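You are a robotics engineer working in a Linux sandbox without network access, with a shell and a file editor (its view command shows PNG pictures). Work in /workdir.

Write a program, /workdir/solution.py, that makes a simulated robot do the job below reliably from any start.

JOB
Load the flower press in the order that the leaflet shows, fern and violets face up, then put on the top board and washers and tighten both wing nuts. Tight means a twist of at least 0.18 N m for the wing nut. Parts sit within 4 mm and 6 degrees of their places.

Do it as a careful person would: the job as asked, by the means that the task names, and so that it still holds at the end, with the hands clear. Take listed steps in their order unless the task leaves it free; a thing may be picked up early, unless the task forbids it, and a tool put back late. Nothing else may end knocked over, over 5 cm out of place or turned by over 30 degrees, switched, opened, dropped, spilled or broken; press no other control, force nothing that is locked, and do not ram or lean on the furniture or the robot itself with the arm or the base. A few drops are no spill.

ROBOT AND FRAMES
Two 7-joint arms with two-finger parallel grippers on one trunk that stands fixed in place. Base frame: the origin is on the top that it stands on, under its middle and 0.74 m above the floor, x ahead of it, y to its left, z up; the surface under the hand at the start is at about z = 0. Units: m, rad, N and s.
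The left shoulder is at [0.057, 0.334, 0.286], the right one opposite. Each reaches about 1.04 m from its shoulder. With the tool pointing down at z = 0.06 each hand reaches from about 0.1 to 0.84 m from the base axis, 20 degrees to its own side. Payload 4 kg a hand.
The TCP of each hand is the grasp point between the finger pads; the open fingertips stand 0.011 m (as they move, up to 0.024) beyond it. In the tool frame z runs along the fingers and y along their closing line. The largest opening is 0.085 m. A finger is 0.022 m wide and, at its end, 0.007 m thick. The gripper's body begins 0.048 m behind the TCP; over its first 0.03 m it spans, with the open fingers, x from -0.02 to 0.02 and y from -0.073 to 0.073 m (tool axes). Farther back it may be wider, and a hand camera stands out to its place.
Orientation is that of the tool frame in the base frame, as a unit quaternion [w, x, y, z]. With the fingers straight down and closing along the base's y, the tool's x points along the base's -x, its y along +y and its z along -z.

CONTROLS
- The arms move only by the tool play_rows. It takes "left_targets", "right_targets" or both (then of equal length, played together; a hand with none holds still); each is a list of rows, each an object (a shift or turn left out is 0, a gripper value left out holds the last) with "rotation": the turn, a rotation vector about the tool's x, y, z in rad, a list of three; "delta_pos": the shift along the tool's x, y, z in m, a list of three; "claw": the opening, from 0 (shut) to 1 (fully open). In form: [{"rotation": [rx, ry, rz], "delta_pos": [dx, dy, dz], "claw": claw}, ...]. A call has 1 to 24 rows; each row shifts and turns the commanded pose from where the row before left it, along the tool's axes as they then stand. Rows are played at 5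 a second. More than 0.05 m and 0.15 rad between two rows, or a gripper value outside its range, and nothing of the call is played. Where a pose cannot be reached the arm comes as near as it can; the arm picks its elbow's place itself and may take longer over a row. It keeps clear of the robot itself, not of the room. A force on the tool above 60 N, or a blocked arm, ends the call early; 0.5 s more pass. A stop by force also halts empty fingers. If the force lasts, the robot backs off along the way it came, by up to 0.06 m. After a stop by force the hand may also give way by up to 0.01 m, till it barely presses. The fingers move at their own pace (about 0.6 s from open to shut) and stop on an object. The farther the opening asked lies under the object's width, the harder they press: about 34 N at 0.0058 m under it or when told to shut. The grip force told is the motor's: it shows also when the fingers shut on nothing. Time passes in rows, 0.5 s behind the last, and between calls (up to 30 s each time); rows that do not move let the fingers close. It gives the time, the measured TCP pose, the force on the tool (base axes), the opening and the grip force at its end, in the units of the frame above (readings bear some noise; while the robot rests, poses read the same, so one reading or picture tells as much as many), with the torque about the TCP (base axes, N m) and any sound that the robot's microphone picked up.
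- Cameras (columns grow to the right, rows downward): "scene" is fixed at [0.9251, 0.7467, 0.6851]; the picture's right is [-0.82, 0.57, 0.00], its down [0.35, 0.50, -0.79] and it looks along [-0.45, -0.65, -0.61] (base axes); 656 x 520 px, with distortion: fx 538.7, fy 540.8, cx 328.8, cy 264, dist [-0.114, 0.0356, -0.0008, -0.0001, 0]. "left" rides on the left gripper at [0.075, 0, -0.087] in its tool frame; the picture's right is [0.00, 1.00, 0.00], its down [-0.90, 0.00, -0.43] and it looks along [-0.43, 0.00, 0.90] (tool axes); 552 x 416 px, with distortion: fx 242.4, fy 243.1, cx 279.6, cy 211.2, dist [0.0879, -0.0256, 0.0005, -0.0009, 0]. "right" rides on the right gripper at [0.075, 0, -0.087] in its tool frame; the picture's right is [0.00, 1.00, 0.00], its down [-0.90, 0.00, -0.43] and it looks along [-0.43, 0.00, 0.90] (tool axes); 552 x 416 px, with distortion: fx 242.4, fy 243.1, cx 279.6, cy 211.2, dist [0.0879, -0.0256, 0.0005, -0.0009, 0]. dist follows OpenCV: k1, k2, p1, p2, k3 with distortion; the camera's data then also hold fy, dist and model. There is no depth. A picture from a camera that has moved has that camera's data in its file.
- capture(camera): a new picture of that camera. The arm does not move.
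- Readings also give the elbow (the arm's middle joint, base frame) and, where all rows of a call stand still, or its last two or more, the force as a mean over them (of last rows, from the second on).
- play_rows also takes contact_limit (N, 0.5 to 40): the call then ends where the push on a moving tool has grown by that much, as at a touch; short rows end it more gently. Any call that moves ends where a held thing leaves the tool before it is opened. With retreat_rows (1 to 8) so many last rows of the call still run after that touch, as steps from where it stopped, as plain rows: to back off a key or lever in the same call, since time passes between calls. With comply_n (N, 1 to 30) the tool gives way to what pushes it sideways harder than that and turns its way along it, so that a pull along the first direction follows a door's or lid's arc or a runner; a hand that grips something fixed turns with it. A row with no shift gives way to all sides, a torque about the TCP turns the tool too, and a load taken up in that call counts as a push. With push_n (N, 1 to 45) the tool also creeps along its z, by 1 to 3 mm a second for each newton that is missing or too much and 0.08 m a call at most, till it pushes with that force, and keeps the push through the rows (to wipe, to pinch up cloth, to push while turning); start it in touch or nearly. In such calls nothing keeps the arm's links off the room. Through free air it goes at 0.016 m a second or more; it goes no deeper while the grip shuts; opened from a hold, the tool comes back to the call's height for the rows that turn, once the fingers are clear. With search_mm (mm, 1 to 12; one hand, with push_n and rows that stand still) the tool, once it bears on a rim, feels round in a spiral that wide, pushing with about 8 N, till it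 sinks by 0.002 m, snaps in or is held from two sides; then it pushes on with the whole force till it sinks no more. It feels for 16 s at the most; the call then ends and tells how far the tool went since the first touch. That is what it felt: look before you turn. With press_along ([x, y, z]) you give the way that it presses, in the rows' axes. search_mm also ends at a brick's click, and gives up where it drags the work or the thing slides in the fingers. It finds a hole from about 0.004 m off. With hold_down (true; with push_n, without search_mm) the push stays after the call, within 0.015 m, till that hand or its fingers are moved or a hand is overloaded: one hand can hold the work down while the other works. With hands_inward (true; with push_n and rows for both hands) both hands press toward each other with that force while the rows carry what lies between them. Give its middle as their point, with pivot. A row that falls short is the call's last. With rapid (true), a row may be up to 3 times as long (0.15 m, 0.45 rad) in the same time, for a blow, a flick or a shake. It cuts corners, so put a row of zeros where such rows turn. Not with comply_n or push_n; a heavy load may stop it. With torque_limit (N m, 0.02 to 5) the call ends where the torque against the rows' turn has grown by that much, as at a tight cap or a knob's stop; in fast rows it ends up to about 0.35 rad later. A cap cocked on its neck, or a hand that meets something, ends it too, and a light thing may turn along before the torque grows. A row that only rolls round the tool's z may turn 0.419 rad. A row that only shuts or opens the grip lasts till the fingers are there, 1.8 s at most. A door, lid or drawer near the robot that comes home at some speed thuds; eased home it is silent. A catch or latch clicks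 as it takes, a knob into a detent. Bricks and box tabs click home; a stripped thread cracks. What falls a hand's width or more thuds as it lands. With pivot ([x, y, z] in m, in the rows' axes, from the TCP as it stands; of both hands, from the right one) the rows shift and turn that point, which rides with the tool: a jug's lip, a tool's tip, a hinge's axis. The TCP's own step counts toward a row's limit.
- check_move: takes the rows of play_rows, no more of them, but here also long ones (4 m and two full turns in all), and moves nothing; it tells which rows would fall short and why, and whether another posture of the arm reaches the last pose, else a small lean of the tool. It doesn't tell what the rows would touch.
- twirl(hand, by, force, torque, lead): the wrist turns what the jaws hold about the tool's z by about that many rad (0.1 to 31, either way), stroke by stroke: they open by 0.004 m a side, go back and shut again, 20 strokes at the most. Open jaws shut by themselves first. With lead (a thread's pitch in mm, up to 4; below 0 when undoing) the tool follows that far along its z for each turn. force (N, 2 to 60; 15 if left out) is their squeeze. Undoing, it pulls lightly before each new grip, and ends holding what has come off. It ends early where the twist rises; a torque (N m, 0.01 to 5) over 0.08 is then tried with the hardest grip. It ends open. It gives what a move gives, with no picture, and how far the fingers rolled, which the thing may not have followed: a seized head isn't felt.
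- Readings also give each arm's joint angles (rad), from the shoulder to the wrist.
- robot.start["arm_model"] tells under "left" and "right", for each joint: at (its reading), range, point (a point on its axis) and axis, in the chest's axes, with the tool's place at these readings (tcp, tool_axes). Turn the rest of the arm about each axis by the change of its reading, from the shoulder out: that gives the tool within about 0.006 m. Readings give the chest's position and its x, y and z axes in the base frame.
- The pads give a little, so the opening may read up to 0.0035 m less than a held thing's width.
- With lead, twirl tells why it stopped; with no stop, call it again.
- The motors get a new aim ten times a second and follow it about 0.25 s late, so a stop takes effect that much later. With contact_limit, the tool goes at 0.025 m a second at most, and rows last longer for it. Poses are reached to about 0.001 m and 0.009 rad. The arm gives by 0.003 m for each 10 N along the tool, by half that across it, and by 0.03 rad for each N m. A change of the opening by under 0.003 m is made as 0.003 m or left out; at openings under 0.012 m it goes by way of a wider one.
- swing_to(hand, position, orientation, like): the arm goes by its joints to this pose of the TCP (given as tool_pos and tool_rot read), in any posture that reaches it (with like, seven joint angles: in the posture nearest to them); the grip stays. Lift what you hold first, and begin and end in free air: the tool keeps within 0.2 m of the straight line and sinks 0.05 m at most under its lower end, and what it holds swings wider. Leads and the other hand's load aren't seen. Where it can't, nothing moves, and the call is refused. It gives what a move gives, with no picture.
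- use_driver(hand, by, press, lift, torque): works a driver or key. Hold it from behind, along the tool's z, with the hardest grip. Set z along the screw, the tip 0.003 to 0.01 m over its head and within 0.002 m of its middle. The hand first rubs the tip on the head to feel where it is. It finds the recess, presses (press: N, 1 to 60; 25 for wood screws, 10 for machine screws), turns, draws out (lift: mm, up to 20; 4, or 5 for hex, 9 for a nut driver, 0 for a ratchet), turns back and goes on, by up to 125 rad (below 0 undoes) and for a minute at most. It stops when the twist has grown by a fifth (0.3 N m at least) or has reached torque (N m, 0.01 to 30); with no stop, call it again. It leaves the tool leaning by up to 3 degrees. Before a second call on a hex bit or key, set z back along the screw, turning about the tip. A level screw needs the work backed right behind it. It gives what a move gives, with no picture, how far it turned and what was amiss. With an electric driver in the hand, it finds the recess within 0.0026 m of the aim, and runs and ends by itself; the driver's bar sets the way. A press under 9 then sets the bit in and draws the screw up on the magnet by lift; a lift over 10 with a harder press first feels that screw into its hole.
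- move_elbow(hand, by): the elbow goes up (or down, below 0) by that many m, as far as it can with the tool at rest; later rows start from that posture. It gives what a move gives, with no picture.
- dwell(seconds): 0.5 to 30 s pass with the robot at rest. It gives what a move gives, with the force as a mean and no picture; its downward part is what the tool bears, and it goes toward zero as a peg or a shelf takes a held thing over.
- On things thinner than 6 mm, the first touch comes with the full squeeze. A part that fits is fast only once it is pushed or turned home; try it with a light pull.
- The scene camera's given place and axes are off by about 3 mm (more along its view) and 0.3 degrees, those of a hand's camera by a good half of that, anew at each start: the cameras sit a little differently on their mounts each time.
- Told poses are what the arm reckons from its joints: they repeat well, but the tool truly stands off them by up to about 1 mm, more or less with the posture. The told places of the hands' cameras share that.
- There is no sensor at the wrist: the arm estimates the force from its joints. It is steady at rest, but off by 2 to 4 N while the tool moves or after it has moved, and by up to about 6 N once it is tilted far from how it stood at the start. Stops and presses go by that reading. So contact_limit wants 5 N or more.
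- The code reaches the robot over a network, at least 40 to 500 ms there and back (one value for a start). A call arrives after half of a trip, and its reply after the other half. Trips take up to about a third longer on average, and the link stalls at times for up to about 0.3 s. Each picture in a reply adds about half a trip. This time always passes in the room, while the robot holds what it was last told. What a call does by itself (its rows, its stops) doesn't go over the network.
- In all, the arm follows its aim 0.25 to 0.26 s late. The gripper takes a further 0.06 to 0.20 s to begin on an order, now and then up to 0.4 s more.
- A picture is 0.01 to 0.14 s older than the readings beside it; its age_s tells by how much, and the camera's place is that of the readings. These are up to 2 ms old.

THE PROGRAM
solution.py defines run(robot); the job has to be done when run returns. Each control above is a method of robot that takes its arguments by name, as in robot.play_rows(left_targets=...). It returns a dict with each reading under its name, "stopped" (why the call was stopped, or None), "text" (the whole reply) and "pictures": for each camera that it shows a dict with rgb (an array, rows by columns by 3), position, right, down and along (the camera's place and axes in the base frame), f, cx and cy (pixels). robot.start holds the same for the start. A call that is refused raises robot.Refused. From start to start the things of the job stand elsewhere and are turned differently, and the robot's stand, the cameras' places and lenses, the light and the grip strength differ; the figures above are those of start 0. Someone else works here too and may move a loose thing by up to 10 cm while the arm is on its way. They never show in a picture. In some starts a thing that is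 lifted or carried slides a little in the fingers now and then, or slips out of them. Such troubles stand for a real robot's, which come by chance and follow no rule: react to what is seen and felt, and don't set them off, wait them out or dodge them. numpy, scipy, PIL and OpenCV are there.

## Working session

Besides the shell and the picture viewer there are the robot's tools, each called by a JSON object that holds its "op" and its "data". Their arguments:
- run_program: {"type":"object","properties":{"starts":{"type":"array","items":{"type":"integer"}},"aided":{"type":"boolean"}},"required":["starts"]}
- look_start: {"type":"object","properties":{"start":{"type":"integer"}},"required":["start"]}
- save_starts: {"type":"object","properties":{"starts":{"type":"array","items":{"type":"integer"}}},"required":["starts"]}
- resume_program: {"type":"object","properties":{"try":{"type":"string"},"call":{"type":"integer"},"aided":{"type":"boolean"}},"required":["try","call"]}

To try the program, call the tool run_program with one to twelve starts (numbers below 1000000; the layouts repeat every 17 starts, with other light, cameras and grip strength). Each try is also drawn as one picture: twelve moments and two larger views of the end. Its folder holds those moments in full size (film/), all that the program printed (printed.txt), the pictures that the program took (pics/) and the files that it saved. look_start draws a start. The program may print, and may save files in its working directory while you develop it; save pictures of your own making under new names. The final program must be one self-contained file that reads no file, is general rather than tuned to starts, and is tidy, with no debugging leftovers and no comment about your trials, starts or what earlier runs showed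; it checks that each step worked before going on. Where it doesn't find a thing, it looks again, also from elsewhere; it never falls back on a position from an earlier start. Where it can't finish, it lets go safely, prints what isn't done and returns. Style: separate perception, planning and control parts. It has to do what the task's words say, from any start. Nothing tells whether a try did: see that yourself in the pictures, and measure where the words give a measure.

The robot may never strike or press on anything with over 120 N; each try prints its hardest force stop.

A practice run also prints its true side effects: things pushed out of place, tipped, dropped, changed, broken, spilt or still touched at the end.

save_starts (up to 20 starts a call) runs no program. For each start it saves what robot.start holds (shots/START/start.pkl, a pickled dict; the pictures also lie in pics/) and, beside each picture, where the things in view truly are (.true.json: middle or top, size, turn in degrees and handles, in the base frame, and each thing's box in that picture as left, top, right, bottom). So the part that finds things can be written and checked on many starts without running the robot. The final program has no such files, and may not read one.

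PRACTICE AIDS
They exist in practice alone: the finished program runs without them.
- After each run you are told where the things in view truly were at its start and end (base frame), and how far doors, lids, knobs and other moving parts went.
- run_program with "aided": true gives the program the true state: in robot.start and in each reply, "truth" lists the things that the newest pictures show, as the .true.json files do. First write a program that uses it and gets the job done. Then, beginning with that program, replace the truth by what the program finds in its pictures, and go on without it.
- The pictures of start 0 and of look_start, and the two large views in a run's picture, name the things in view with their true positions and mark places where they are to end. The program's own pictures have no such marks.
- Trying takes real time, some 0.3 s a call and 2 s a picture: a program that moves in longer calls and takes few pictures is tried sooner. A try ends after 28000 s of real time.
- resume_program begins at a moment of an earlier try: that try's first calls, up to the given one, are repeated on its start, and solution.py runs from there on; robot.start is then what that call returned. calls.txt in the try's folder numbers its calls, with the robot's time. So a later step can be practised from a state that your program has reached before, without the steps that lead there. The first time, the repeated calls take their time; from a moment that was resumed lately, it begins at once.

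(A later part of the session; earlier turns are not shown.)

```bash
cd /workdir && cat src/42_job.py && cat src/41_skills.py
```

```text
# ======================================================================================
# The job: its steps in order
# ======================================================================================

ATTEMPTS = 14


class Job:
    def __init__(self, robot):
        self.layout = Layout(floor=LEAFLET_LENGTH * np.cos(LEAFLET_LEAN) + 0.01)
        readings = dict(robot.start)
        self.arms = [Arm(robot, name, readings, self.layout) for name in SIDES]
        self.arms[0].other, self.arms[1].other = self.arms[::-1]
        self.scout = Scout(robot, self.arms, self.layout)
        self.hands = Hands(self.arms, self.layout, self.scout)
        self.order = None

    def prepare(self, again):
        for arm in self.arms:
            if not again:
                arm.rise(HIGH_TRAVEL - arm.command[2])
        self.order = self.order or self.scout.survey()
        for arm in self.arms:
            if not arm.mount.any():
                self.scout.calibrate(arm)

    def busy_arm(self):
        return min(self.arms, key=lambda arm: arm.parked)

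    def take(self, places, take_at):
        for place in places:
            with suppress(NotThere, NoWay):
                return take_at(place)
        raise Trouble("the next part is nowhere to be seen or out of reach")

    def load_layer(self, again, kind):
        """A layer that has been lost is fetched before another of its kind, as it may lie in that one's way."""
        layout, scout, busy = self.layout, self.scout, self.busy_arm()
        known = sorted((layer for layer in layout.layers if layer.kind == kind),
                       key=lambda layer: np.linalg.norm(layer.position - shoulder(busy.side)))
        others = scout.search_layer(kind, busy.command[:3])
        lost = again and len(known) + layout.stack.count(kind) < LAYER_COUNT[kind]
        if again and scout.note_stacked(scout.view_press() if lost else scout.locate_press(), kind):
            return
        places = itertools.chain(others, known * (busy.attempt > 4)) if lost else itertools.chain(known, others)
        arm = self.take(places, self.hands.take_layer)
        if arm:
            self.hands.place_layer(arm)
            if not scout.note_stacked(arm.look(), kind):
                raise Trouble(f"the {kind} does not lie flat on the stack")

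    def take_upright(self, kind, near):
        """Takes a washer, or a wing nut so that it can be held upright. Returns the arm, or None if it is on a stud."""
        hands = self.hands
        for _ in range(4):
            arm = self.take(self.scout.search_brass(kind, near), lambda spot: hands.take_brass(spot, kind))
            if arm and kind == "wing nut" and by_its_foot(arm.held):
                arm = hands.hand_over(arm)
            if arm is None or kind == "washer" or abs(upright_pitch(arm.held)) < 0.4:
                return arm
            hands.put_aside(arm)
            near = self.scout.brass[-1].position
        raise Trouble("the wing nut does not stand up")

    def put_on_stud(self, again, kind):
        layout, hands, near = self.layout, self.hands, self.busy_arm().command[:3]
        if again:
            view, arm = self.scout.locate_press(), self.busy_arm()
            landed = [(kind, end) for end in layout.free_ends(kind) if hands.is_on_stud(arm, view, kind, end)]
            layout.fitted += landed
            if landed:
                return
            self.scout.note_brass(view)
        arm = self.take_upright(kind, near)
        if arm:
            studs = studs_of(layout.press)
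            end = min(layout.free_ends(kind), key=lambda end: np.linalg.norm(studs[end] - shoulder(arm.side)))
            hands.place_brass(arm, end)
            if not hands.is_on_stud(arm, arm.look(), kind, end):
                raise Trouble(f"the {kind} is not on its stud")
            layout.fitted.append((kind, end))

    def tighten(self, again, end):
        layout, hands = self.layout, self.hands
        if again and not hands.seen_on_stud([self.scout.locate_press()], "wing nut", end):
            layout.fitted[:] = [fitted for fitted in layout.fitted if fitted != ("wing nut", end)]
            self.put_on_both("wing nut")
        hands.tighten_nut(hands.steady_press(end).other, end)

    def check_nut(self, again, end):
        """Looks whether a nut that felt tight is down on its washer."""
        self.scout.locate_press()
        nut = self.hands.measure_nut_on_stud(self.busy_arm(), end)
        if nut.position[2] > self.layout.stack_top + WASHER_THICKNESS + 0.004:
            self.tighten(False, end)
            raise Trouble("the wing nut had stuck above its washer")

    def recover(self):
        """Empties the hands and lifts them clear."""
        for arm in sorted(self.arms, key=lambda arm: -arm.command[2]):
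            if not arm.held and arm.grips:
                arm.let_go()
            arm.get_clear()
        for arm in self.arms:
            if arm.held:
                self.hands.put_aside(arm)

    def persist(self, step, *arguments):
        """Does a step, and after a trouble does it again from empty hands."""
        for attempt in range(ATTEMPTS):
            for arm in self.arms:
                arm.attempt = attempt
            try:
                self.recover()
                if attempt % 3 == 2 and self.order:
                    self.scout.survey_again()
                return step(attempt > 0, *arguments)
            except (Trouble, ValueError, cv2.error) as trouble:
                print(f"Trouble: {trouble}.")
        raise Trouble(f"a step failed {ATTEMPTS} times")

    def load_layers(self):
        for kind in self.order:
            self.persist(self.load_layer, kind)

    def put_on_both(self, kind):
        while self.layout.free_ends(kind):
            self.persist(self.put_on_stud, kind)

    def tighten_both(self):
        for step, end in itertools.product((self.tighten, self.check_nut), (0, 1)):
            self.persist(step, end)

    def leave(self):
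        with suppress(Trouble):
            self.recover()
        for arm in self.arms:
            with suppress(Trouble):
                arm.park()

    def do(self):
        stages = [("finding the things", lambda: self.persist(self.prepare)),
                  ("loading the layers and the top board", self.load_layers),
                  ("finding the washers and the wing nuts", self.scout.survey_racks),
                  ("putting on the washers", lambda: self.put_on_both("washer")),
                  ("putting on the wing nuts", lambda: self.put_on_both("wing nut")),
                  ("tightening the wing nuts", self.tighten_both)]
        try:
            while stages:
                stages[0][1]()
                stages.pop(0)
            print("Done: the press is loaded and both wing nuts are tight.")
        except Trouble as trouble:
            print(f"Giving up, as {trouble}. Not done: {', '.join(name for name, _ in stages)}.")
        finally:
            self.leave()


def run(robot):
    Job(robot).do()


# ======================================================================================
# The job: taking things and putting them on the press
# ======================================================================================

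HOVER = 0.005                           # between the studs' tips and what is about to go over them
PUSHING_GAP = 0.012                     # the fingers pass a stud, but not the washer on it
PINCH_TURNS = np.radians([9, -9, 18, -18, 4.5, -4.5, 13.5, -13.5, 22.5])
PROBES = [(0, 0), (0, 0), (1.3, 0), (-1.3, 0), (0, 1.1), (0, -1.1), (2.5, 0), (-2.5, 0)]    # mm, in tool axes


class Hands:
    """The skills: each one looks before it acts and raises Trouble when it does not work out."""

    def __init__(self, arms, layout, scout):
        self.arms, self.layout, self.scout = arms, layout, scout
        self.pushes = []                # (place, direction) of the pushes and drags that have been tried
        self.misses = []                # where the thing lay at each of the latest grasps that failed

    def lift(self, arm, thing, grasp):
        self.misses.append(copy.copy(thing))
        arm.close_on(grasp, thing)
        arm.go(raised(arm.command, 0.02), raised(arm.command, max(0.05, TRAVEL_HEIGHT - arm.command[2])))
        self.misses.clear()

    def eludes_fingers(self, thing):
        return sum(apart(thing, miss) < 0.008 for miss in self.misses) > 1

    def take_layer(self, layer):
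        """Takes the layer that is thought to lie there. Returns the arm, or None if the layer is on the stack."""
        layout, examined = self.layout, False
        plain = layer in layout.layers
        for _ in range(6):
            layout.layers[:] = [other for other in layout.layers if other is not layer]
            if not plain and not examined:
                layer, examined = self.scout.examine_layer(layer), True
                if layout.note_if_seated(layer):
                    return None
            options = [Option(arm, [raised(grasp.pose, 0.085)], [grasp.pose], grasp.cost, grasp.opening)
                       for grasp in layer_grasps(layer, layout) for arm in self.arms]
            if examined and (self.eludes_fingers(layer) or layout.is_propped(layer)
                             or not any(feasible(ranked(options)))):
                self.work_free(layer)
                plain = examined = False
                continue
            arm = begin(ranked(options)).arm
            view = arm.look()
            seen = recognise_box([view], layout.leaflet, layer, LYING + [0, 0, 0.004 * (not examined), 0, 0, 0])
            if examined and not (seen or has_its_colour(view, layer)):
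                raise NotThere(f"the {layer.kind} is not where it was")
            layer, plain = seen or layer, seen and seen.score > 0.8
            if not (plain or examined):
                continue
            face_down = layer.kind in ("fern blotter", "violet blotter") and not shows_its_print(view, layer)
            for grasp in sorted(layer_grasps(layer, layout), key=lambda grasp: grasp.cost):
                if (alike(raised(grasp.pose, 0.085), arm.command, 0.025, 0.12)
                        and arm.planner(grasp.opening).allows(grasp.pose, at_work=True)):
                    self.lift(arm, layer, grasp)
                    if face_down:
                        self.put_aside(self.hand_over(arm))
                        raise Trouble(f"the {layer.kind} lay face down and had to be turned over")
                    return arm
        raise Trouble(f"the {layer.kind} cannot be taken as it lies")

    def first_looks(self, spot):
        looks = [np.array([*(middle_of(spot) + 0.015 * UP), yaw, pitch, 0])
                 for yaw in ALL_YAWS for pitch in (0, 0.35, -0.35, 0.7)]
        return [Option(arm, pair, cost=40 * abs(look[4]) + 2 * rank, gap=0.065)
                for look in looks for arm in self.arms for rank, pair in enumerate(look_pairs(look))]

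    def take_brass(self, spot, kind):
        """Takes the washer or nut that is thought to lie there. Returns the arm, or None if it is on a stud."""
        part, options = spot, self.first_looks(spot)
        for looks in range(7):
            option = begin(ranked(options))
            arm, part = option.arm, self.measure_brass(option.arm, part, option.free[1])
            if part.kind != kind:
                raise NotThere(f"this is no {kind}")
            if self.layout.note_if_seated(part):
                self.scout.brass.remove(part)
                return None
            options, at_hand = [], []
            for grasp in brass_grasps(part, self.layout):
                work, pairs = [grasp.pose, raised(grasp.pose, 0.03)], look_pairs(grasp.pose)
                options += [Option(hand, pair, work, grasp.cost + 2 * rank, 0.065)
                            for hand in self.arms for rank, pair in enumerate(pairs)]
                if alike(pairs[0][1], arm.command, 0.03, 0.2):
                    at_hand.append(Option(arm, [], work, grasp.cost - 15 * (1 + looks), grasp.opening, grasp))
            best = None if self.eludes_fingers(part) else next(feasible(ranked(options + at_hand)), None)
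            if best in at_hand:
                self.scout.brass.remove(part)
                if kind == "washer" and abs(part.position[2] - PEG_COLLAR) < 0.004:
                    self.layout.pegs.append(part.position + 0.004 * UP)
                (self.pinch_washer if best.detail.feel else self.lift)(arm, part, best.detail)
                return arm
            if best is None:
                self.work_free(part)
                options = self.first_looks(part)
        raise Trouble(f"the {kind} cannot be taken as it lies")

    def pinch_washer(self, arm, washer, grasp):
        """Takes a washer off level ground. Its rim gives a hold only here and there, so the hand tries round it."""
        with suppress(BadGrip):
            return self.lift(arm, washer, grasp)
        for turned in PINCH_TURNS:
            arm.set_gap(0.05)
            patch = Patch(arm.look().behind(*self.layout.fitted_spaces()), middle_of(washer))
            washer = refine_brass([patch], washer, np.array([0.006, 0.006, 0, 0, 0, 0]))
            if washer.score < 0.6:
                break
            again = [other for other in washer_grasps(washer, self.layout, [grasp.pose[3] - washer.yaw + turned])
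                     if arm.planner(other.opening).can_work(arm.command, arm.joints, [other.pose])]
            if again:
                with suppress(BadGrip):
                    return self.lift(arm, washer, min(again, key=lambda other: other.cost))
        raise Trouble("the washer does not stay between the fingertips")

    def work_free(self, thing):
        """Lets the fingers get at a thing: it is pushed, slid or toppled, or the press is drawn away from it."""
        def repeats(start, end):
            return sum(np.linalg.norm(start[:3] - place) < 0.012 and unit(end[:3] - start[:3]) @ way > 0.9
                       for place, way in self.pushes)

        layout, moved = self.layout, thing
        self.misses.clear()
        if thing.kind == "wing nut":
            ways, act, gap = sweeps(thing, layout), Arm.sweep, SWEEP_GAP
        elif thing.kind in LAYER_SIZE and len(layout.press_bears(thing)):
            ways, act, gap, moved = tugs(thing, layout), Arm.tug, TUG_GAP, layout.press
        elif thing.kind in LAYER_SIZE and thing.tilt > STANDING:
            ways, act, gap = topples(thing, layout), Arm.sweep, DRAG_GAP
        else:
            planners = [arm.planner(0.06, alone=True) for arm in self.arms]
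            ways, act, gap = drags(thing, layout, planners), Arm.drag, DRAG_GAP
        option = begin(ranked([Option(arm, [raised(start, 0.06)], [start, end, raised(end, 0.07)],
                                      cost + 150 * repeats(start, end), gap)
                               for cost, start, end in ways for arm in self.arms]))
        start, end = option.work[:2]
        self.pushes.append((start[:3], unit(end[:3] - start[:3])))
        act(option.arm, start, end)
        moved.position = moved.position + 0.8 * (end - start)[:3]
        if moved is not thing:
            self.scout.locate_press()

    def measure_brass(self, arm, guess, second_pose):
        """Looks at a brass part from here and from a second pose, and notes what it is and how it lies."""
        known = self.scout.brass
        known.remove(guess)
        expected = middle_of(guess)
        views = [arm.look()]
        spots = [spot for spot in self.scout.brass_spots(views[0], min(expected[2], BASE_SIZE[2]))
                 if spot.score > 0.2 and apart(spot, guess) < 0.13 and all(apart(spot, part) > 0.012 for part in known)]
        if spots:
            found = middle_of(min(spots, key=lambda spot: apart(spot, guess)))
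            follow = shifted(second_pose, found - expected)
            if np.linalg.norm(found - expected) > 0.012 and arm.planner().allows(follow):
                second_pose = follow
            arm.go(second_pose)
            views = [view.behind(*self.layout.fitted_spaces()) for view in (views[0], arm.look())]
            part = self.layout.settled(fit_brass(views, found), views[1].eye)
            if part.score > 0.6:
                known.append(part)
                return part
        raise NotThere("no brass part lies where one was expected")

    def hand_over(self, giver):
        """Passes a nut or a layer to the other hand, which takes it the right way up. Returns that arm."""
        taker, kind, options = giver.other, giver.held.kind, []
        meetings, width = (layer_meetings, LAYER_SIZE[kind][1]) if kind in LAYER_SIZE else (nut_meetings, NUT_SPAN)
        for cost, offered, pose in meetings(giver.held, giver.side):
            taking = next(ranked([Option(taker, [backed(pose, 0.07)], [pose], gap=width + 0.014)]), None)
            if taking:
                options.append(Option(giver, [offered, backed(offered, 0.07)], cost=cost, detail=taking))
        option = begin(ranked(options))
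        hold = giver.held.carried_by(tool_frame(option.free[0])).seen_from(tool_frame(option.detail.work[0]))
        begin(iter([option.detail]), together=True)
        self.watch_held(giver)
        thing = giver.held.carried_by(giver.frame)
        taker.take_over(pose_for(hold, thing), width)
        if kind in LAYER_SIZE:
            taker.hold(thing.moved(-LAYER_SIZE[kind][2] * UP, [np.pi, 0, 0]), 0.0)
        else:
            taker.hold(thing, WING_TIP_HEIGHT)
        giver.let_go(0.008)
        giver.go(backed(giver.command, 0.07))
        return taker

    def watch_held(self, arm):
        """Looks at what the hand holds and follows a slide. Returns the view, and how far the thing had slid."""
        view, before = arm.look(), arm.held
        guess = before.carried_by(view.tool)
        if before.kind in LAYER_SIZE:
            thing = fit_box([view], guess, HELD)
            found = thing.score > 0.45
        else:
            washers = [corners_of(self.layout.seat("washer", self.layout.stack_top, end)) for end in (0, 1)]
            thing = follow_brass(view.behind(*washers * (before.kind == "wing nut")), guess)
            found = thing.score > 0.5
        if not (found and arm.grips):
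            raise BadGrip(f"the {before.kind} does not sit in the fingers as it should")
        arm.held = thing.seen_from(view.tool)
        return view.behind(corners_of(thing)), np.linalg.norm(corners_of(thing) - corners_of(guess), axis=1).max()

    def pose_over(self, arm, underside, end, turned):
        return pose_for(arm.held, self.layout.seat(arm.held.kind, underside, end, turned))

    def carry_to_press(self, arm, final_height, end):
        """Measures the press and brings what the hand holds above it. Returns the turn that it will go on with.

        A washer is kept level on the way, as it works out of a pinch by the pads' corners when it is tilted.
        """
        for _ in range(3):
            press, options = self.layout.press, []
            for turned in np.pi / 2 * np.arange(4):
                hover, down = (self.pose_over(arm, height, end, turned) for height in (STUD_TOP + HOVER, final_height))
                if abs(wrap(hover[3] - press.yaw, np.pi)) < np.pi / 4:
                    outward = end is not None and heading(hover[3]) @ (hover[:3] - press.position) < 0
                    pitch = hover[4] * (arm.held.kind == "washer")
                    lookouts = cross_lookouts(press) if end is None else [press_lookout(press, hover[3], pitch)]
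                    options += [Option(arm, [lookout, raised(hover, 0.025)], [hover, down],
                                       10 * outward + 6 * (rank > 1), detail=turned)
                                for rank, lookout in enumerate(lookouts)]
            turned = begin(ranked(options)).detail
            if self.scout.measure_press(self.watch_held(arm)[0]):
                arm.travel(self.pose_over(arm, STUD_TOP + HOVER + 0.025, end, turned))
                return turned
            if self.layout.press is press:
                break
        raise Trouble("the press is not where it was")

    def thread_on(self, arm, final_height, end, turned):
        """Lowers what the hand holds over the studs, aiming anew and feeling round if it misses, and lets go."""
        is_brass = end is not None
        for attempt, probe in enumerate(PROBES):
            arm.go(self.pose_over(arm, STUD_TOP + HOVER, end, turned))
            self.watch_held(arm)
            aside = arm.frame.axes @ [*probe, 0] / 1000
            arm.settle(shifted(self.pose_over(arm, STUD_TOP + HOVER, end, turned), aside))
            goal = shifted(self.pose_over(arm, final_height, end, turned), aside)
            if arm.lower(goal, step=0.003) > 0.002 and is_brass and arm.lower(goal, step=0.003) > 0.005 and attempt > 1:
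                arm.feel_round()
            short = arm.pose[2] - goal[2]
            if self.has_gone_on(arm, short):
                arm.let_go()
                arm.go(raised(arm.command, 0.03), raised(arm.command, TRAVEL_HEIGHT - arm.command[2]))
                return
            if is_brass and short > 0.003:
                arm.note_miss()
            arm.rise(0.016 if short < 0.005 else HOVER)
        raise Trouble(f"the {arm.held.kind} does not go over the studs")

    def has_gone_on(self, arm, short):
        """Whether the held thing is over the studs, now that the hand is this much short of its goal."""
        if arm.held.kind in LAYER_SIZE:
            return short < 0.005
        view, slide = self.watch_held(arm)
        if arm.held.kind == "washer":
            return slide < 0.004 and short < 0.005
        return slide < 0.004 and (short < 0.002 or short < 0.007 and stud_in_bore(view, arm.held.carried_by(view.tool)))

    def release_height(self, arm):
        """As low over the stack as the underside of a held thing gets without the fingertips touching."""
        underside = -LAYER_SIZE[arm.held.kind][2] if arm.held.kind in LAYER_SIZE else 0.0
        overhang = underside - arm.held.to_local(fingertip_points(arm.gap))[:, 2].min()
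        return self.layout.stack_top + 0.001 + (0.0 if arm.held.kind == "top board" else max(overhang, 0.0))

    def place_layer(self, arm):
        turned = self.carry_to_press(arm, self.release_height(arm), None)
        self.thread_on(arm, self.release_height(arm), None, turned)

    def place_brass(self, arm, end):
        is_nut = arm.held.kind == "wing nut"
        final_height = STUD_TOP - FREE_RUN - 0.002 if is_nut else self.release_height(arm)
        turned = self.carry_to_press(arm, final_height, end)
        self.scout.pinpoint_stud(self.watch_held(arm)[0], end, is_nut)
        self.thread_on(arm, final_height, end, turned)

    def seen_on_stud(self, views, kind, end):
        """The washer or the nut on a stud, if these views show it there; else None."""
        layout = self.layout
        if kind == "washer":
            guesses = [layout.seat(kind, layout.stack_top, end)]
        else:
            guesses = [layout.seat(kind, height, end, turned) for turned in ALL_YAWS[:12]
                       for height in (STUD_TOP - FREE_RUN - 0.001, layout.stack_top + WASHER_THICKNESS)]
        patches = [Patch(view, middle_of(guesses[0])) for view in views]
        guess = max(guesses, key=lambda guess: sum(patch.support(guess) for patch in patches))
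        part = refine_brass(patches, guess, np.array([0.002, 0.002, 0.002, 0, 0, 0.2 * (kind != "washer")]))
        wings = part.to_world([[(side * out, 0, up) for out, up in (WING_OUTLINE[2:5] * 0.9)] for side in (1, -1)])
        has_wings = kind == "washer" or patches[0].evidence_at(wings).mean(axis=1).min() > -0.2
        return part if part.score > 0.45 and has_wings and apart(part, guess) < 0.006 else None

    def is_on_stud(self, arm, view, kind, end):
        """Whether this arm's view shows such a part on the stud. A washer that has caught on it is pushed down."""
        part, seat = self.seen_on_stud([view], kind, end), self.layout.seat(kind, self.layout.stack_top, end)
        if part and kind == "washer" and part.position[2] > seat.position[2] + 0.0035:
            tips = seat.position + (0.003 + fingertip_depth(PUSHING_GAP)) * UP
            poses = [np.array([*tips, yaw, 0, 0]) for yaw in ALL_YAWS]
            option = begin(ranked([Option(arm, [raised(pose, 0.04)], [pose], gap=PUSHING_GAP) for pose in poses]))
            arm.straddle(Grasp(option.work[0], PUSHING_GAP, PUSHING_GAP))
            arm.rise(0.04)
        return bool(part)

    def put_aside(self, arm):
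        """Sets what the hand holds down on a rack; a nut upright, or so that the next grasp can do that."""
        with suppress(BadGrip):
            self.watch_held(arm)
        others = [part.position for part in self.scout.brass]
        ways = (nut_set_downs(arm.held, arm.gap, self.layout, others) if arm.held.kind == "wing nut"
                else flat_set_downs(arm.held, self.layout, others))
        option = begin(ranked([Option(arm, [raised(pose, 0.06)], [pose], cost) for cost, pose in ways]))
        self.set_down(arm, option.work[0])

    def set_down(self, arm, pose):
        arm.go(raised(pose, 0.02))
        arm.lower(raised(pose, -0.001), step=0.002)
        thing = arm.held.carried_by(arm.frame)
        (self.layout.layers if thing.kind in LAYER_SIZE else self.scout.brass).append(thing)
        arm.let_go()
        arm.go(raised(arm.command, 0.03), raised(arm.command, 0.07))

    def stop_options(self, holder, end):
        press, stud = self.layout.press, studs_of(self.layout.press)[end]
        poses = stop_poses(self.layout, stud)
        planner = Planner(holder.side, holder.kinematics, Layout(), turning_sweep(holder.other.side, stud), STOP_GAP)
        return [Option(holder, [press_lookout(press, press.yaw + turned), raised(pose, 0.06)], [pose],
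                       20 * abs(pose[4]) + 1500 * max(0.0, 0.04 - room), STOP_GAP)
                for pose, room in zip(poses, planner.clearance(poses, at_work=True)) if room > 0
                for turned in (0, np.pi)]

    def steady_press(self, end):
        """Sets one hand's fingers as a stop for the press, clear of the nut at this end. Returns that arm."""
        layout = self.layout
        for _ in range(3):
            option = begin(ranked([option for arm in self.arms for option in self.stop_options(arm, end)]))
            press, holder = layout.press, option.arm
            if self.scout.measure_press(holder.look()):
                stop = tool_frame(option.work[0]).seen_from(press).carried_by(layout.press)
                pose = tool_pose(stop.position, stop.axes)
                holder.travel(raised(pose, 0.06), work=[pose])
                holder.lift_elbow()
                holder.straddle(Grasp(pose, STOP_GAP, STOP_GAP))
                return holder
        raise Trouble("the press does not stay in its place")

    def measure_nut_on_stud(self, worker, end):
        above = studs_of(self.layout.press)[end] + 0.02 * UP
        options = [Option(worker, pair, cost=6 * rank, gap=0.06) for yaw in ALL_YAWS[::2]
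                   for rank, pair in enumerate(look_pairs(np.array([*above, yaw, 0, 0])))]
        second_pose = begin(ranked(options, together=True), together=True).free[1]
        views = [worker.look()]
        worker.go(second_pose)
        nut = self.seen_on_stud(views + [worker.look()], "wing nut", end)
        if nut is None:
            raise NotThere("the wing nut is not on its stud")
        return nut

    def tighten_nut(self, worker, end):
        nut = self.measure_nut_on_stud(worker, end)
        strokes = nut_strokes(nut, self.layout.stack_top + WASHER_THICKNESS, worker.side)
        option = begin(ranked([Option(worker, [raised(first, 0.04)], stroke, cost, NUT_GAP, first)
                               for cost, first, stroke in strokes], together=True), together=True)
        worker.straddle(Grasp(option.detail, 2 * HUB_RADIUS, NUT_GAP))
        worker.turn_tight(option.detail[3] - option.work[-1][3] - FEELING_TURN)
        worker.let_go(NUT_GAP - worker.gap)
        worker.command = worker.pose
        with suppress(Trouble):
            worker.rise(0.06)
            worker.park()
```

```bash
cd /workdir && cat src/21_grasps.py && cat dev/env.py
```

```text
# ======================================================================================
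# Planning: grasps and places to set things down
# ======================================================================================

POINTING_DOWN = np.diag([-1.0, 1.0, -1.0])
TIP_CLEARANCE = 0.001
PITCH_RANGE = np.radians([-42, 60])     # beyond it the hand's body or camera would meet the table
LEVEL_WINGS = np.radians(9)             # a steeper nut twists out of a grasp on its wing tips
TIP_BITE = 0.009                        # how far the fingertips reach past a nut's wing tips
FOOT_GRIP = 0.017                       # from a nut's foot to where a pad bears on both its wings
GENTLE_SQUEEZE = 0.0142                 # a harder one may flip a washer that the pads ride up on
SWEEP_GAP, DRAG_GAP, TUG_GAP = 0.06, 0.001, 0.024
ARMS_GIVE = 0.004                       # how far dragging fingertips lag behind
NO_GRASP = 400                          # the cost of a place where a thing cannot be taken
STOP_GAP = 0.006
NUT_GAP = NUT_SPAN + 0.012              # at this opening the fingers go round a nut without touching it
FEELING_TURN = 0.6                      # how far the hand turns on to feel whether a nut is tight
ALL_YAWS = np.radians(np.arange(0, 360, 15))
MEETING_PLACES = list(itertools.product((0.4, 0.5, 0.6), (-0.15, 0.0, 0.15)))
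SWINGS = (0, -0.5, 0.5)                 # of the line between two hands that meet
OPPOSED_PITCH = 1.2
SELF_RIGHTING = np.radians(24)          # a nut that is let go within this of upright stands up


@dataclass
class Grasp:
    pose: np.ndarray
    width: float
    opening: float
    cost: float = 0.0
    feel: bool = False                  # whether the fingertips have to find the ground by touch
    pinch: float = 0.0                  # how far up the thing's own axis the pads have it between them
    squeeze: float = 0.0                # the opening that is asked for in the end


def fingertip_points(*gaps):
    """Points on the lower edges of both fingers at these openings, in tool axes."""
    return np.array([(x, side * (gap / 2 + out), fingertip_depth(gap) - back) for gap in gaps for side in (1, -1)
                     for x in (-PAD_HALF_WIDTH, 0, PAD_HALF_WIDTH)
                     for out, back in ((0, 0), (0.007, 0), (0, 0.012), (0.010, 0.012), (0.013, 0.025))])


def clear_of_ground(grasp, layout, but=None):
    """Lifts a grasp till the fingers, open or shut, are above the ground. Returns by how much."""
    points = tool_frame(grasp.pose).to_world(fingertip_points(*np.linspace(grasp.width, grasp.opening, 3)))
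    lift = max(0.0, TIP_CLEARANCE - (points[:, 2] - layout.ground_height(points, but)).min())
    grasp.pose = raised(grasp.pose, lift)
    return lift


def flat_grasps(thing, width, underside, offsets, yaws, layout):
    """Grasps across a flat thing, with the fingertips a little under it where there is room.

    Where there is none, upright fingers would ride up onto it, so the hand leans and pinches with its pads' corners.
    """
    grasps = []
    for yaw, offset, pitch, spare in itertools.product(yaws, offsets, (0, 0.17, -0.17, 0.34, -0.34), (0.016, 0.008)):
        frame, corner = thing.moved(np.zeros(3), yaw * UP), PAD_HALF_WIDTH * abs(np.sin(pitch))
        tips = frame.to_world([-offset, 0, corner / 3 - underside - 0.0045])
        pose = tool_pose(tips, frame.axes @ POINTING_DOWN @ turn([0, pitch, 0]))
        grasp = Grasp(backed(pose, fingertip_depth(width)), width, width + spare)
        lift = clear_of_ground(grasp, layout, thing)
        grasp.feel = lift + corner / 3 > 0.002 + underside / 2
        if grasp.feel and thing.kind == "washer":
            grasp.pose = shifted(grasp.pose, -np.sign(pitch) * (PAD_HALF_WIDTH - 0.0022) * frame.axes[:, 0])
            grasp.squeeze = GENTLE_SQUEEZE
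            lift += clear_of_ground(grasp, layout)
        grasp.cost = 4000 * lift + 500 * abs(offset - offsets[0]) + 8 * ((spare < 0.01) != grasp.feel)
        grasp.cost += 180 - 350 * abs(pitch) + 20 * (pitch < 0) if grasp.feel else 90 * abs(pitch)
        if lift - 2 * corner / 3 < 0.005 + max(underside, WASHER_THICKNESS):
            grasps.append(grasp)
    return grasps


def layer_grasps(layer, layout, step=0.012):
    """The top board is taken a little off its middle, so that the camera sees its end."""
    length, width, thickness = LAYER_SIZE[layer.kind]
    offsets = (length - LAYER_SIZE["vent card"][0]) / 2 + np.arange(0, 0.07, step)
    return flat_grasps(layer, width, thickness, offsets, (0, np.pi), layout)


def washer_grasps(washer, layout, yaws=ALL_YAWS):
    grasps = flat_grasps(washer, 2 * WASHER_RADIUS, 0.0, [0.0], yaws, layout)
    return [grasp for grasp in grasps if washer.tilt < (0.01 if grasp.feel else 0.45)]


def upright_pitch(held):
    """The tool's pitch at which a nut that is held by its wing tips stands upright."""
    return np.arctan2(held.axes[0, 2], -held.axes[2, 2])


def by_its_foot(held):
    return abs(held.axes[1, 2]) > 0.7


def tip_grasps(nut, layout):
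    """Grasps on both wing tips, if these are level. For a lying nut the hand leans the way that stands it up."""
    if abs(nut.axes[2, 0]) > np.sin(LEVEL_WINGS):
        return []
    upright, depth, grasps = nut.tilt < 0.1, fingertip_depth(NUT_SPAN), []
    tips = nut.to_world([[side * NUT_SPAN / 2, 0, WING_TIP_HEIGHT] for side in (1, -1)])
    pitches = np.radians(np.arange(-20, 21, 10) if upright else np.arange(-40, 41, 10))
    offsets = [0.0] if upright else np.arange(-7.5, 8, 1.5) / 1000
    for side, pitch, offset in itertools.product((1, -1), pitches, offsets):
        pose = np.array([*tips.mean(axis=0), nut.yaw + side * np.pi / 2, pitch, 0])
        pose = shifted(pose, -tool_axes(pose) @ [offset, 0, depth - TIP_BITE])
        grasp = Grasp(pose, NUT_SPAN, NUT_SPAN + 0.011, pinch=WING_TIP_HEIGHT)
        clear_of_ground(grasp, layout)
        frame = tool_frame(grasp.pose)
        on_pads = frame.to_local(tips)
        margin = min(depth - on_pads[:, 2].max(), PAD_HALF_WIDTH - np.abs(on_pads[:, 0]).max())
        needed = upright_pitch(nut.seen_from(frame))
        left_over = abs(needed - np.clip(needed, *PITCH_RANGE))
        if margin > 0.0012:
            grasp.cost = 150 * abs(needed) if upright else 70 + 20 * (left_over > SELF_RIGHTING)
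            grasp.cost += 150 * max(0.0, 1 - margin / 0.005) ** 2 + 500 * abs(offset)
            grasps.append(grasp)
    return grasps


def foot_grasps(nut, layout):
    """Grasps on a nut that lies on its side, between its foot and the hollow of its wings.

    Fingers that lean as far as the wings slope get no depth on either wing, so they are kept more upright.
    """
    if abs(nut.tilt - np.pi / 2) > 0.27:
        return []
    slope, depth, grasps = np.arcsin(nut.axes[2, 0]), fingertip_depth(FOOT_GRIP), []
    contacts = nut.to_world([(side * PAD_HALF_WIDTH, 0, FOOT_GRIP) for side in (1, -1)] + [(0, 0, 0)])
    for side, skew, spare in itertools.product((1, -1), (0, -0.15, 0.15, -0.21, 0.21), (0.013, 0.009)):
        yaw = np.arctan2(*(side * nut.axes[1::-1, 2])) - np.pi / 2
        pitch = skew - slope * np.sign(heading(yaw) @ nut.axes[:, 0])
        pose = np.array([*nut.to_world(FOOT_GRIP / 2 * UP), yaw, pitch, 0])
        grasp = Grasp(backed(pose, depth - 0.005), FOOT_GRIP, FOOT_GRIP + spare, pinch=FOOT_GRIP / 2)
        clear_of_ground(grasp, layout)
        margin = depth - tool_frame(grasp.pose).to_local(contacts)[:, 2].max()
        if margin > 0.0008:
            grasp.cost = 60 * max(0.0, 1 - margin / 0.004) ** 2 + 8 * (spare < 0.01) + 50 * abs(skew)
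            grasp.cost += 300 * max(0.0, abs(pitch) - 0.2)
            grasps.append(grasp)
    return grasps


def sweeps(nut, layout):
    """(cost, start, end) of ways to push a nut with one finger from an awkward place onto open, level ground."""
    middle, ways = middle_of(nut), []
    for bearing, distance in itertools.product(np.radians(np.arange(0, 360, 20)), (0.02, 0.03, 0.045, 0.08)):
        along = heading(bearing)
        goal = middle + distance * along
        track = layout.ground_height(np.linspace(middle, goal, 6))
        if np.ptp(layout.ground_height(goal + np.vstack([ring(0.028, 0), ring(0.016, 0)]))) or np.diff(track).max() > 0:
            continue
        strain = min(reach_strain(side, np.array([*goal, 0, 0, 0])) for side in SIDES.values())
        for side, pitch in itertools.product((1, -1), (0, 0.3, -0.3, 0.6, -0.6)):
            start = np.array([*(middle + 0.005 * along), bearing + side * np.pi / 2, pitch, 0])
            tips = tool_axes(start) @ [-0.006 * np.sign(pitch), 0, fingertip_depth(SWEEP_GAP)]
            start, push = shifted(start, -tips - 0.01 * UP), (distance + 0.012) * along
            lift = max(clear_of_ground(Grasp(shifted(start, share * push), SWEEP_GAP, SWEEP_GAP), layout)
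                       for share in np.linspace(0, 1, 6))
            if lift < 0.0135 + PAD_HALF_WIDTH * abs(np.sin(pitch)) / 2:
                start = raised(start, lift)
                ways.append((4000 * lift + 300 * distance + 3 * strain, start, shifted(start, push)))
    return ways


def awkwardness(thing, layout, planners):
    """A cost for how hard a flat thing would be to take where it lies: that of its few best grasps."""
    is_washer = thing.kind == "washer"
    grasps = washer_grasps(thing, layout, ALL_YAWS[::4]) if is_washer else layer_grasps(thing, layout, 0.027)
    costs = [NO_GRASP] * 4
    for planner in planners * bool(grasps):
        poses = np.array([grasp.pose for grasp in grasps])
        room = np.where(planner.in_reach(poses), planner.clearance(poses, at_work=True), -1.0)
        costs += [grasp.cost + 4000 * max(0.0, 0.012 - left) + 3 * reach_strain(planner.side, grasp.pose)
                  for grasp, left in zip(grasps, room) if left > 0]
    return np.mean(sorted(costs)[:4])


def drag_goals(thing, layout, planners):
    """(cost, shift) of places on the table that a flat thing can be slid to."""
    points, goals = footprint(thing.kind), []
    underside = thing.to_world(points)
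    for bearing, distance in itertools.product(thing.yaw + ALL_YAWS, (0.025, 0.04, 0.06, 0.08)):
        shift = distance * heading(bearing)
        place = thing.position + shift
        track = layout.ground_height(underside + np.linspace(0, 1, 10)[:, None, None] * shift)
        if layout.overhang(place) > max(layout.overhang(thing.position), -0.03):
            continue
        if (track > np.maximum(track[0], underside[:, 2] + 0.001)).any():
            goals.append((1.2 * NO_GRASP + 600 * distance, shift))
        else:
            moved = Body.level(*place[:2], np.median(track[-1]) - points[0, 2], thing.yaw, thing.kind)
            goals.append((awkwardness(moved, layout, planners) + 600 * distance + 10000 * np.std(track[-1]), shift))
    return goals


def drags(thing, layout, planners):
    """(cost, start, end) of ways to slide a flat thing under the fingertips to where a hand can take it.

    A leaning layer follows the fingertips only if they bear near its upper edge.
    """
    middle, ways = thing.position if thing.kind in LAYER_SIZE else middle_of(thing), []
    uphill = unit(UP - thing.axes[:, 2] * thing.axes[2, 2]) * (thing.kind in LAYER_SIZE and thing.tilt > 0.2)
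    for (cost, shift), turned, ahead in itertools.product(drag_goals(thing, layout, planners),
                                                          np.pi / 2 * np.arange(4), (0.0, 0.005, 0.01)):
        yaw = np.arctan2(shift[1], shift[0]) + turned
        extent = np.abs(uphill @ turn_z(yaw)) @ [PAD_HALF_WIDTH, 0.0075, 0]
        tips = middle + ahead * unit(shift) + 0.02 * uphill - extent * unit(uphill * [1, 1, 0])
        start = np.array([*(tips + fingertip_depth(DRAG_GAP) * UP), yaw, 0, 0])
        end = shifted(start, shift + ARMS_GIVE * unit(shift))
        if all(clear_of_ground(Grasp(pose, DRAG_GAP, DRAG_GAP), layout) < 0.001 for pose in (start, end)):
            ways.append((cost + 1500 * ahead, start, end))
    return ways


def topples(layer, layout):
    """(cost, start, end) of ways to push over a layer that stands on a long edge, away from what it leans on."""
    edges = layer.to_world([[0, side * LAYER_SIZE[layer.kind][1] / 2, 0] for side in (1, -1)])
    foot, top = sorted(edges, key=lambda edge: edge[2])
    away, ways = unit(layer.axes[:, 2] * [1, 1, 0]), []
    for turned, depth in itertools.product(ALL_YAWS[::3], (0.012, 0.006)):
        start = np.array([*(top - 0.026 * away + (fingertip_depth(DRAG_GAP) - depth) * UP), layer.yaw + turned, 0, 0])
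        end = shifted(start, (foot + 0.008 * away - start[:3]) * [1, 1, 0])
        if not any(clear_of_ground(Grasp(pose, DRAG_GAP, DRAG_GAP), layout) for pose in np.linspace(start, end, 5)):
            ways.append((-3000 * depth, start, end))
    return ways


def tugs(layer, layout):
    """(cost, start, end) of ways to draw the press by a stud out from under a layer that leans on it."""
    away, borne = -unit(layer.axes[:, 2] * [1, 1, 0]), layout.press_bears(layer).mean(axis=0)
    starts = [np.array([*(stud + (fingertip_depth(TUG_GAP) - 0.018) * UP), layout.press.yaw + turned, 0, 0])
              for stud in studs_of(layout.press) for turned in ALL_YAWS[::3]]
    return [(1000 * np.linalg.norm(start[:3] - borne), start, shifted(start, 0.035 * away)) for start in starts]


def brass_grasps(part, layout):
    if part.kind == "washer":
        return washer_grasps(part, layout)
    return tip_grasps(part, layout) + foot_grasps(part, layout)


def nut_meetings(held, giver_side):
    """(cost, giver's pose, taker's pose) for passing a nut that is held by its foot on by its wing tips.

    Each hand leans to its own side, and the taker's camera faces the giver.
    """
    across = np.array([np.sign(held.axes[2, 1]), 0, 0])
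    depth = fingertip_depth(NUT_SPAN) - TIP_BITE + WING_TIP_HEIGHT
    hold, ways = Body(depth * UP, np.column_stack([np.cross(across, -UP), across, -UP])), []
    for (x, y), z, swing, pitch in itertools.product(MEETING_PLACES, (0.11, 0.17, 0.26), SWINGS, (-0.8, -0.55, -1.05)):
        pose = np.array([x, y, z, giver_side * np.pi / 2 + swing, pitch, 0])
        cost = 150 * z + 30 * abs(swing) + 40 * abs(pitch + 0.8)
        ways.append((cost, pose_for(held, hold.carried_by(tool_frame(pose))), pose))
    return ways


def layer_meetings(held, giver_side):
    """(cost, giver's pose, taker's pose) for passing a layer on by its other face, with the hands nearly opposed."""
    depth, ways = fingertip_depth(LAYER_SIZE[held.kind][1]), []
    pinch = held.to_local((depth - 0.005) * UP)[0]
    for (x, y), z, swing, giver_up, taker_up, aside in itertools.product(
            MEETING_PLACES, (0.22, 0.28), SWINGS, (1, -1), (1, -1), (0.036, -0.036)):
        offered = np.array([x, y, z, giver_side * giver_up * np.pi / 2 + swing, giver_up * OPPOSED_PITCH, 0])
        layer = held.carried_by(tool_frame(offered))
        tips = layer.to_world([pinch + aside, 0, 0])
        pose = np.array([*tips, -giver_side * taker_up * np.pi / 2 + swing, taker_up * OPPOSED_PITCH, 0])
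        if tool_axes(pose)[:, 2] @ layer.axes[:, 2] > np.cos(0.8) and abs(pinch + aside) < 0.06:
            ways.append((150 * z + 30 * abs(swing) + 200 * abs(pinch + aside), offered, backed(pose, depth - 0.005)))
    return ways


def resting(pose, held, gap, layout):
    """This pose, lowered or lifted till the held thing or the fingers just clear the ground."""
    frame = tool_frame(pose)
    points = np.vstack([frame.to_world(fingertip_points(gap, gap + 0.012)), corners_of(held.carried_by(frame))])
    return raised(pose, 0.0003 - (points[:, 2] - layout.ground_height(points)).min())


def free_spots(layout, others, across=RAILS_MIDDLE):
    """(place, yaw) on a line along each rack, clear of the layers and of these points."""
    spots = [(rack.to_world([across, y, 0]), rack.yaw) for rack in layout.racks for y in (-0.123, -0.041, 0.041, 0.123)]
    taken = [layer.position for layer in layout.layers] + list(others)
    return [spot for spot in spots if all(np.linalg.norm(spot[0] - point) > 0.06 for point in taken)]


def flat_set_downs(held, layout, others):
    """(cost, pose) of ways to lay a layer across the rails, or a washer on one, where the fingers can take it again."""
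    if held.kind == "washer":
        spots = [spot for rail in RAILS for spot in free_spots(layout, others, rail)]
        yaws, top = (np.pi / 2, -np.pi / 2), RAIL_TOP
    else:
        spots, yaws, top = free_spots(layout, others), (0, np.pi), RAIL_TOP + LAYER_SIZE[held.kind][2]
    return [(0.0, pose_for(held, Body.level(*spot[:2], top, yaw + turned))) for spot, yaw in spots for turned in yaws]


def nut_set_downs(held, gap, layout, others):
    """(cost, pose) of ways to stand a held nut up, or else to lay it on its side."""
    needed = upright_pitch(held)
    reached = np.clip(needed, *PITCH_RANGE)
    pitches = [(60 * abs(needed - pitch), pitch) for pitch in reached - np.sign(needed) * np.radians([0, 5, 10, 15])
               if abs(needed - pitch) < SELF_RIGHTING]
    pitches += [(60, needed - np.sign(needed) * np.pi / 2)] if abs(needed) > 0.8 else []
    if by_its_foot(held):
        pitches = [(0, 0.0)]
    options, spots = [], [spot for spot, _ in free_spots(layout, others)]
    for (cost, pitch), yaw, spot in itertools.product(pitches, np.radians(np.arange(0, 360, 20)), spots):
        pose = np.array([0, 0, 0, yaw, pitch, 0])
        pose = resting(shifted(pose, spot - tool_axes(pose) @ middle_of(held)), held, gap, layout)
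        fall = corners_of(held.carried_by(tool_frame(pose)))[:, 2].min() - spot[2]
        options.append((cost + 3000 * fall, pose))
    return options


def look_pairs(grasp_pose):
    """Pairs of poses for two views of what lies at a grasp, the second of them straight behind the grasp."""
    axes = tool_axes(grasp_pose)
    behind = backed(grasp_pose, 0.065)
    offsets = [(-0.07, 0), (-0.045, 0.06), (-0.045, -0.06), (0.01, 0.07), (0.01, -0.07)]
    shifts = [axes @ [x, y, -0.005] for x, y in offsets]
    return [[shifted(behind, [*shift[:2], max(shift[2], 0.0)]), behind] for shift in shifts]


def press_lookout(press, yaw, pitch=0.0):
    """A pose along the press from which the hand sees both its sides and at least one end."""
    return np.array([*press.position[:2], TRAVEL_HEIGHT, yaw, pitch, 0])


def cross_lookouts(press):
    """Poses across the press, from which the hand sees both its ends past a held layer."""
    return [np.array([*(press.position + back * heading(yaw))[:2], 0.15, yaw, 0, 0])
            for back in (CAMERA_OFFSET[0], 0.045) for yaw in (press.yaw + np.pi / 2, press.yaw - np.pi / 2)]


def stop_poses(layout, stud):
    """Poses for fingers that keep the press from turning along with the nut on this stud.

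    They stand beside the far end of the top board, on the side that it would swing to.
    """
    away = unit((layout.press.position - stud) * [1, 1, 0])
    aside, poses = np.cross(away, UP), []
    for yaw, pitch in itertools.product(layout.press.yaw + ALL_YAWS, (0, 0.25, -0.25, 0.5, -0.5)):
        pose = np.array([0, 0, 0, yaw, pitch, 0])
        points = fingertip_points(STOP_GAP) @ tool_axes(pose).T
        points = points[np.argsort(points @ aside)]
        bearing = points[points[:, 2] < points[:, 2].min() + 0.014][0]
        place = layout.press.position * [1, 1, 0] + 0.082 * away + (LAYER_SIZE["top board"][1] / 2 + 0.0025) * aside
        if (bearing - points[0]) @ aside < 0.004:
            poses.append(shifted(pose, place + (layout.stack_top - 0.014) * UP - [*bearing[:2], points[:, 2].min()]))
    return poses


def nut_strokes(nut, seat, side):
    """(cost, first pose, poses of a stroke) for turning a nut on its stud, with the pads on both sides of its hub."""
    hub = [*nut.position[:2], seat + 0.0045 + fingertip_depth(2 * HUB_RADIUS)]
    strokes = []
    for last in ALL_YAWS:
        stroke = [np.array([*hub, last + angle, 0, 0]) for angle in np.linspace(np.pi, -FEELING_TURN, 8)]
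        off_centre = abs(reference_posture(side, stroke[3][None])[4][0] % (2 * np.pi) - np.pi)
        if off_centre < 1.0:
            strokes.append((40 * off_centre, np.array([*hub, last + (nut.yaw - last) % np.pi, 0, 0]), stroke))
    return strokes


def turning_sweep(side, stud):
    """Capsules round an arm that looks at the nut on this stud and turns it."""
    poses = np.array([[*(stud + height * UP), 0, 0, 0] for height in (0.012, 0.085)])
    capsules = [(stud + 0.05 * UP, stud + 0.09 * UP, 0.065), (stud + 0.11 * UP, stud + 0.17 * UP, 0.101)]
    for elbow, wrist in zip(*reference_posture(side, poses)[:2]):
        capsules += [(stud, wrist, 0.047), (wrist, elbow, 0.047), (elbow, shoulder(side), 0.047)]
    return capsules
import glob,sys,pickle,time
sys.path.insert(0,'/workdir/dev')
exec(''.join(open(f).read() for f in sorted(glob.glob('/workdir/src/*.py'))))
from sheet import tile
from truth import truth
np.set_printoptions(precision=2,suppress=True,linewidth=200)
def hand_view(pic,gap=0.085):
    v=View(pic); v.gap=gap
    m=Body(CAMERA_OFFSET,np.column_stack([[0,1,0],unit(np.array([-0.9017,0,-0.4324])),unit(np.array([-0.4324,0,0.9017]))]))
    ax=v.camera.axes@m.axes.T; v.tool=Body(v.camera.position-ax@CAMERA_OFFSET,ax); return v
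def draw_box(im,view,b,col=(0,255,0),k=1):
    pts,_=box_outline(b.kind,b.to_local(view.eye))
    for p in view.project(b.to_world(pts)): cv2.circle(im,tuple(((p+0.5)*k-0.5).round().astype(int).tolist()),1,col,-1)
_L={}
def load(run):
    if run not in _L: _L[run]=pickle.load(open(f'/workdir/runs/{run}/log.pkl','rb'))
    return _L[run]
def lv(run,i):
    e=load(run)[i]; cam=e[0]; v=View(e[1]['pictures'][cam])
    if cam=='scene': v.info={}; v.truth=e[1].get('truth'); return v
    d=e[3]; v.tool=Body(*d['tool']); v.camera=v.camera.moved(d['mount'][:3],d['mount'][3:])
    v=v.behind(*(v.tool.to_world(p) for p in finger_parts(d['gap']))); v.info=d; v.rd=e[2]; v.truth=e[1].get('truth'); v.cam=cam
    v.held=Body(*d['held']) if d['held'] else None
    v.press=Body(*d['press'],'press base') if d['press'] else None
    return v
def up(v,k=2): return cv2.resize(np.clip(v.rgb,0,255).astype(np.uint8),None,fx=k,fy=k,interpolation=cv2.INTER_CUBIC)
def save(im,name='dev/a.png'): cv2.imwrite('/workdir/'+name,im[...,::-1])
def F(x): return f"<{x.kind} {np.round(x.position*1000,1)} y{np.degrees(x.yaw):.1f} t{np.degrees(x.tilt):.1f} s{x.score:.2f}>" if x is not None else 'None'
def tr(v,name): return [t for t in (v.truth or []) if t['name']==name]
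def show_edges(v,body,reach=0.006,k=2):
    im=up(v,k); im[cv2.resize(v.hidden,im.shape[1::-1],interpolation=cv2.INTER_NEAREST)>0,2]=200
    e=find_edges(v,body,reach); draw_box(im,v,body,k=k)
    if e:
        for p,w in zip(e.pixels,e.weights): cv2.circle(im,tuple(((p+0.5)*k-0.5).round().astype(int).tolist()),2,(255,int(255*(1-w)),0),-1)
    return im
def crop(v,parts,centre=None,half=0.03,n=300):
    c=v.project(centre if centre is not None else middle_of(parts[0])); s=v.pixel_size(centre if centre is not None else middle_of(parts[0])); z=n/(2*half/s)
    pix=c+ (np.stack(np.meshgrid(*[np.arange(n)]*2),-1)-n/2)/z
    im=cv2.remap(np.clip(v.rgb,0,255).astype(np.uint8),pix[...,0].astype(np.float32),pix[...,1].astype(np.float32),cv2.INTER_CUBIC)
    im=np.clip(255*(im/255.)**0.7,0,255).astype(np.uint8)
    for part,col in zip(parts,[(0,255,0),(0,255,255),(255,0,255)]):
        for piece in BRASS_SHAPES[part.kind]:
            q=((v.project(part.to_world(piece))-c)*z+n/2).astype(np.float32)
            cv2.polylines(im,[np.int32(cv2.convexHull(q)*16)],True,col,1,cv2.LINE_AA,4)
    return im
def layout_of(s,stack=True):
    T=truth(s); L=Layout()
    t=[t for t in T if 'base' in t['name']][0]; L.press=Body.level(*t['centre'][:2],0.02,np.radians(t['yaw']),'press base')
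    st=pickle.load(open(f'/workdir/shots/{s}/start.pkl','rb')); v=View(st['pictures']['scene']); L.leaflet=find_leaflet(v)
    for t in T:
        if 'rack' in t['name']:
            r=Body.level(*t['centre'][:2],RACK_SIZE[2],np.radians(t['yaw']),'rack')
            if sum(r.to_local(q['centre'])[0] for q in T if q['name'] in LAYER_SIZE and np.linalg.norm(r.position-q['centre'])<0.17)<0: r.axes=r.axes@turn_z(np.pi)
            L.racks.append(r)
    if stack: L.stack=['vent card','fern blotter','cover blotter','vent card','violet blotter','cover blotter','vent card','top board']
    return L
```

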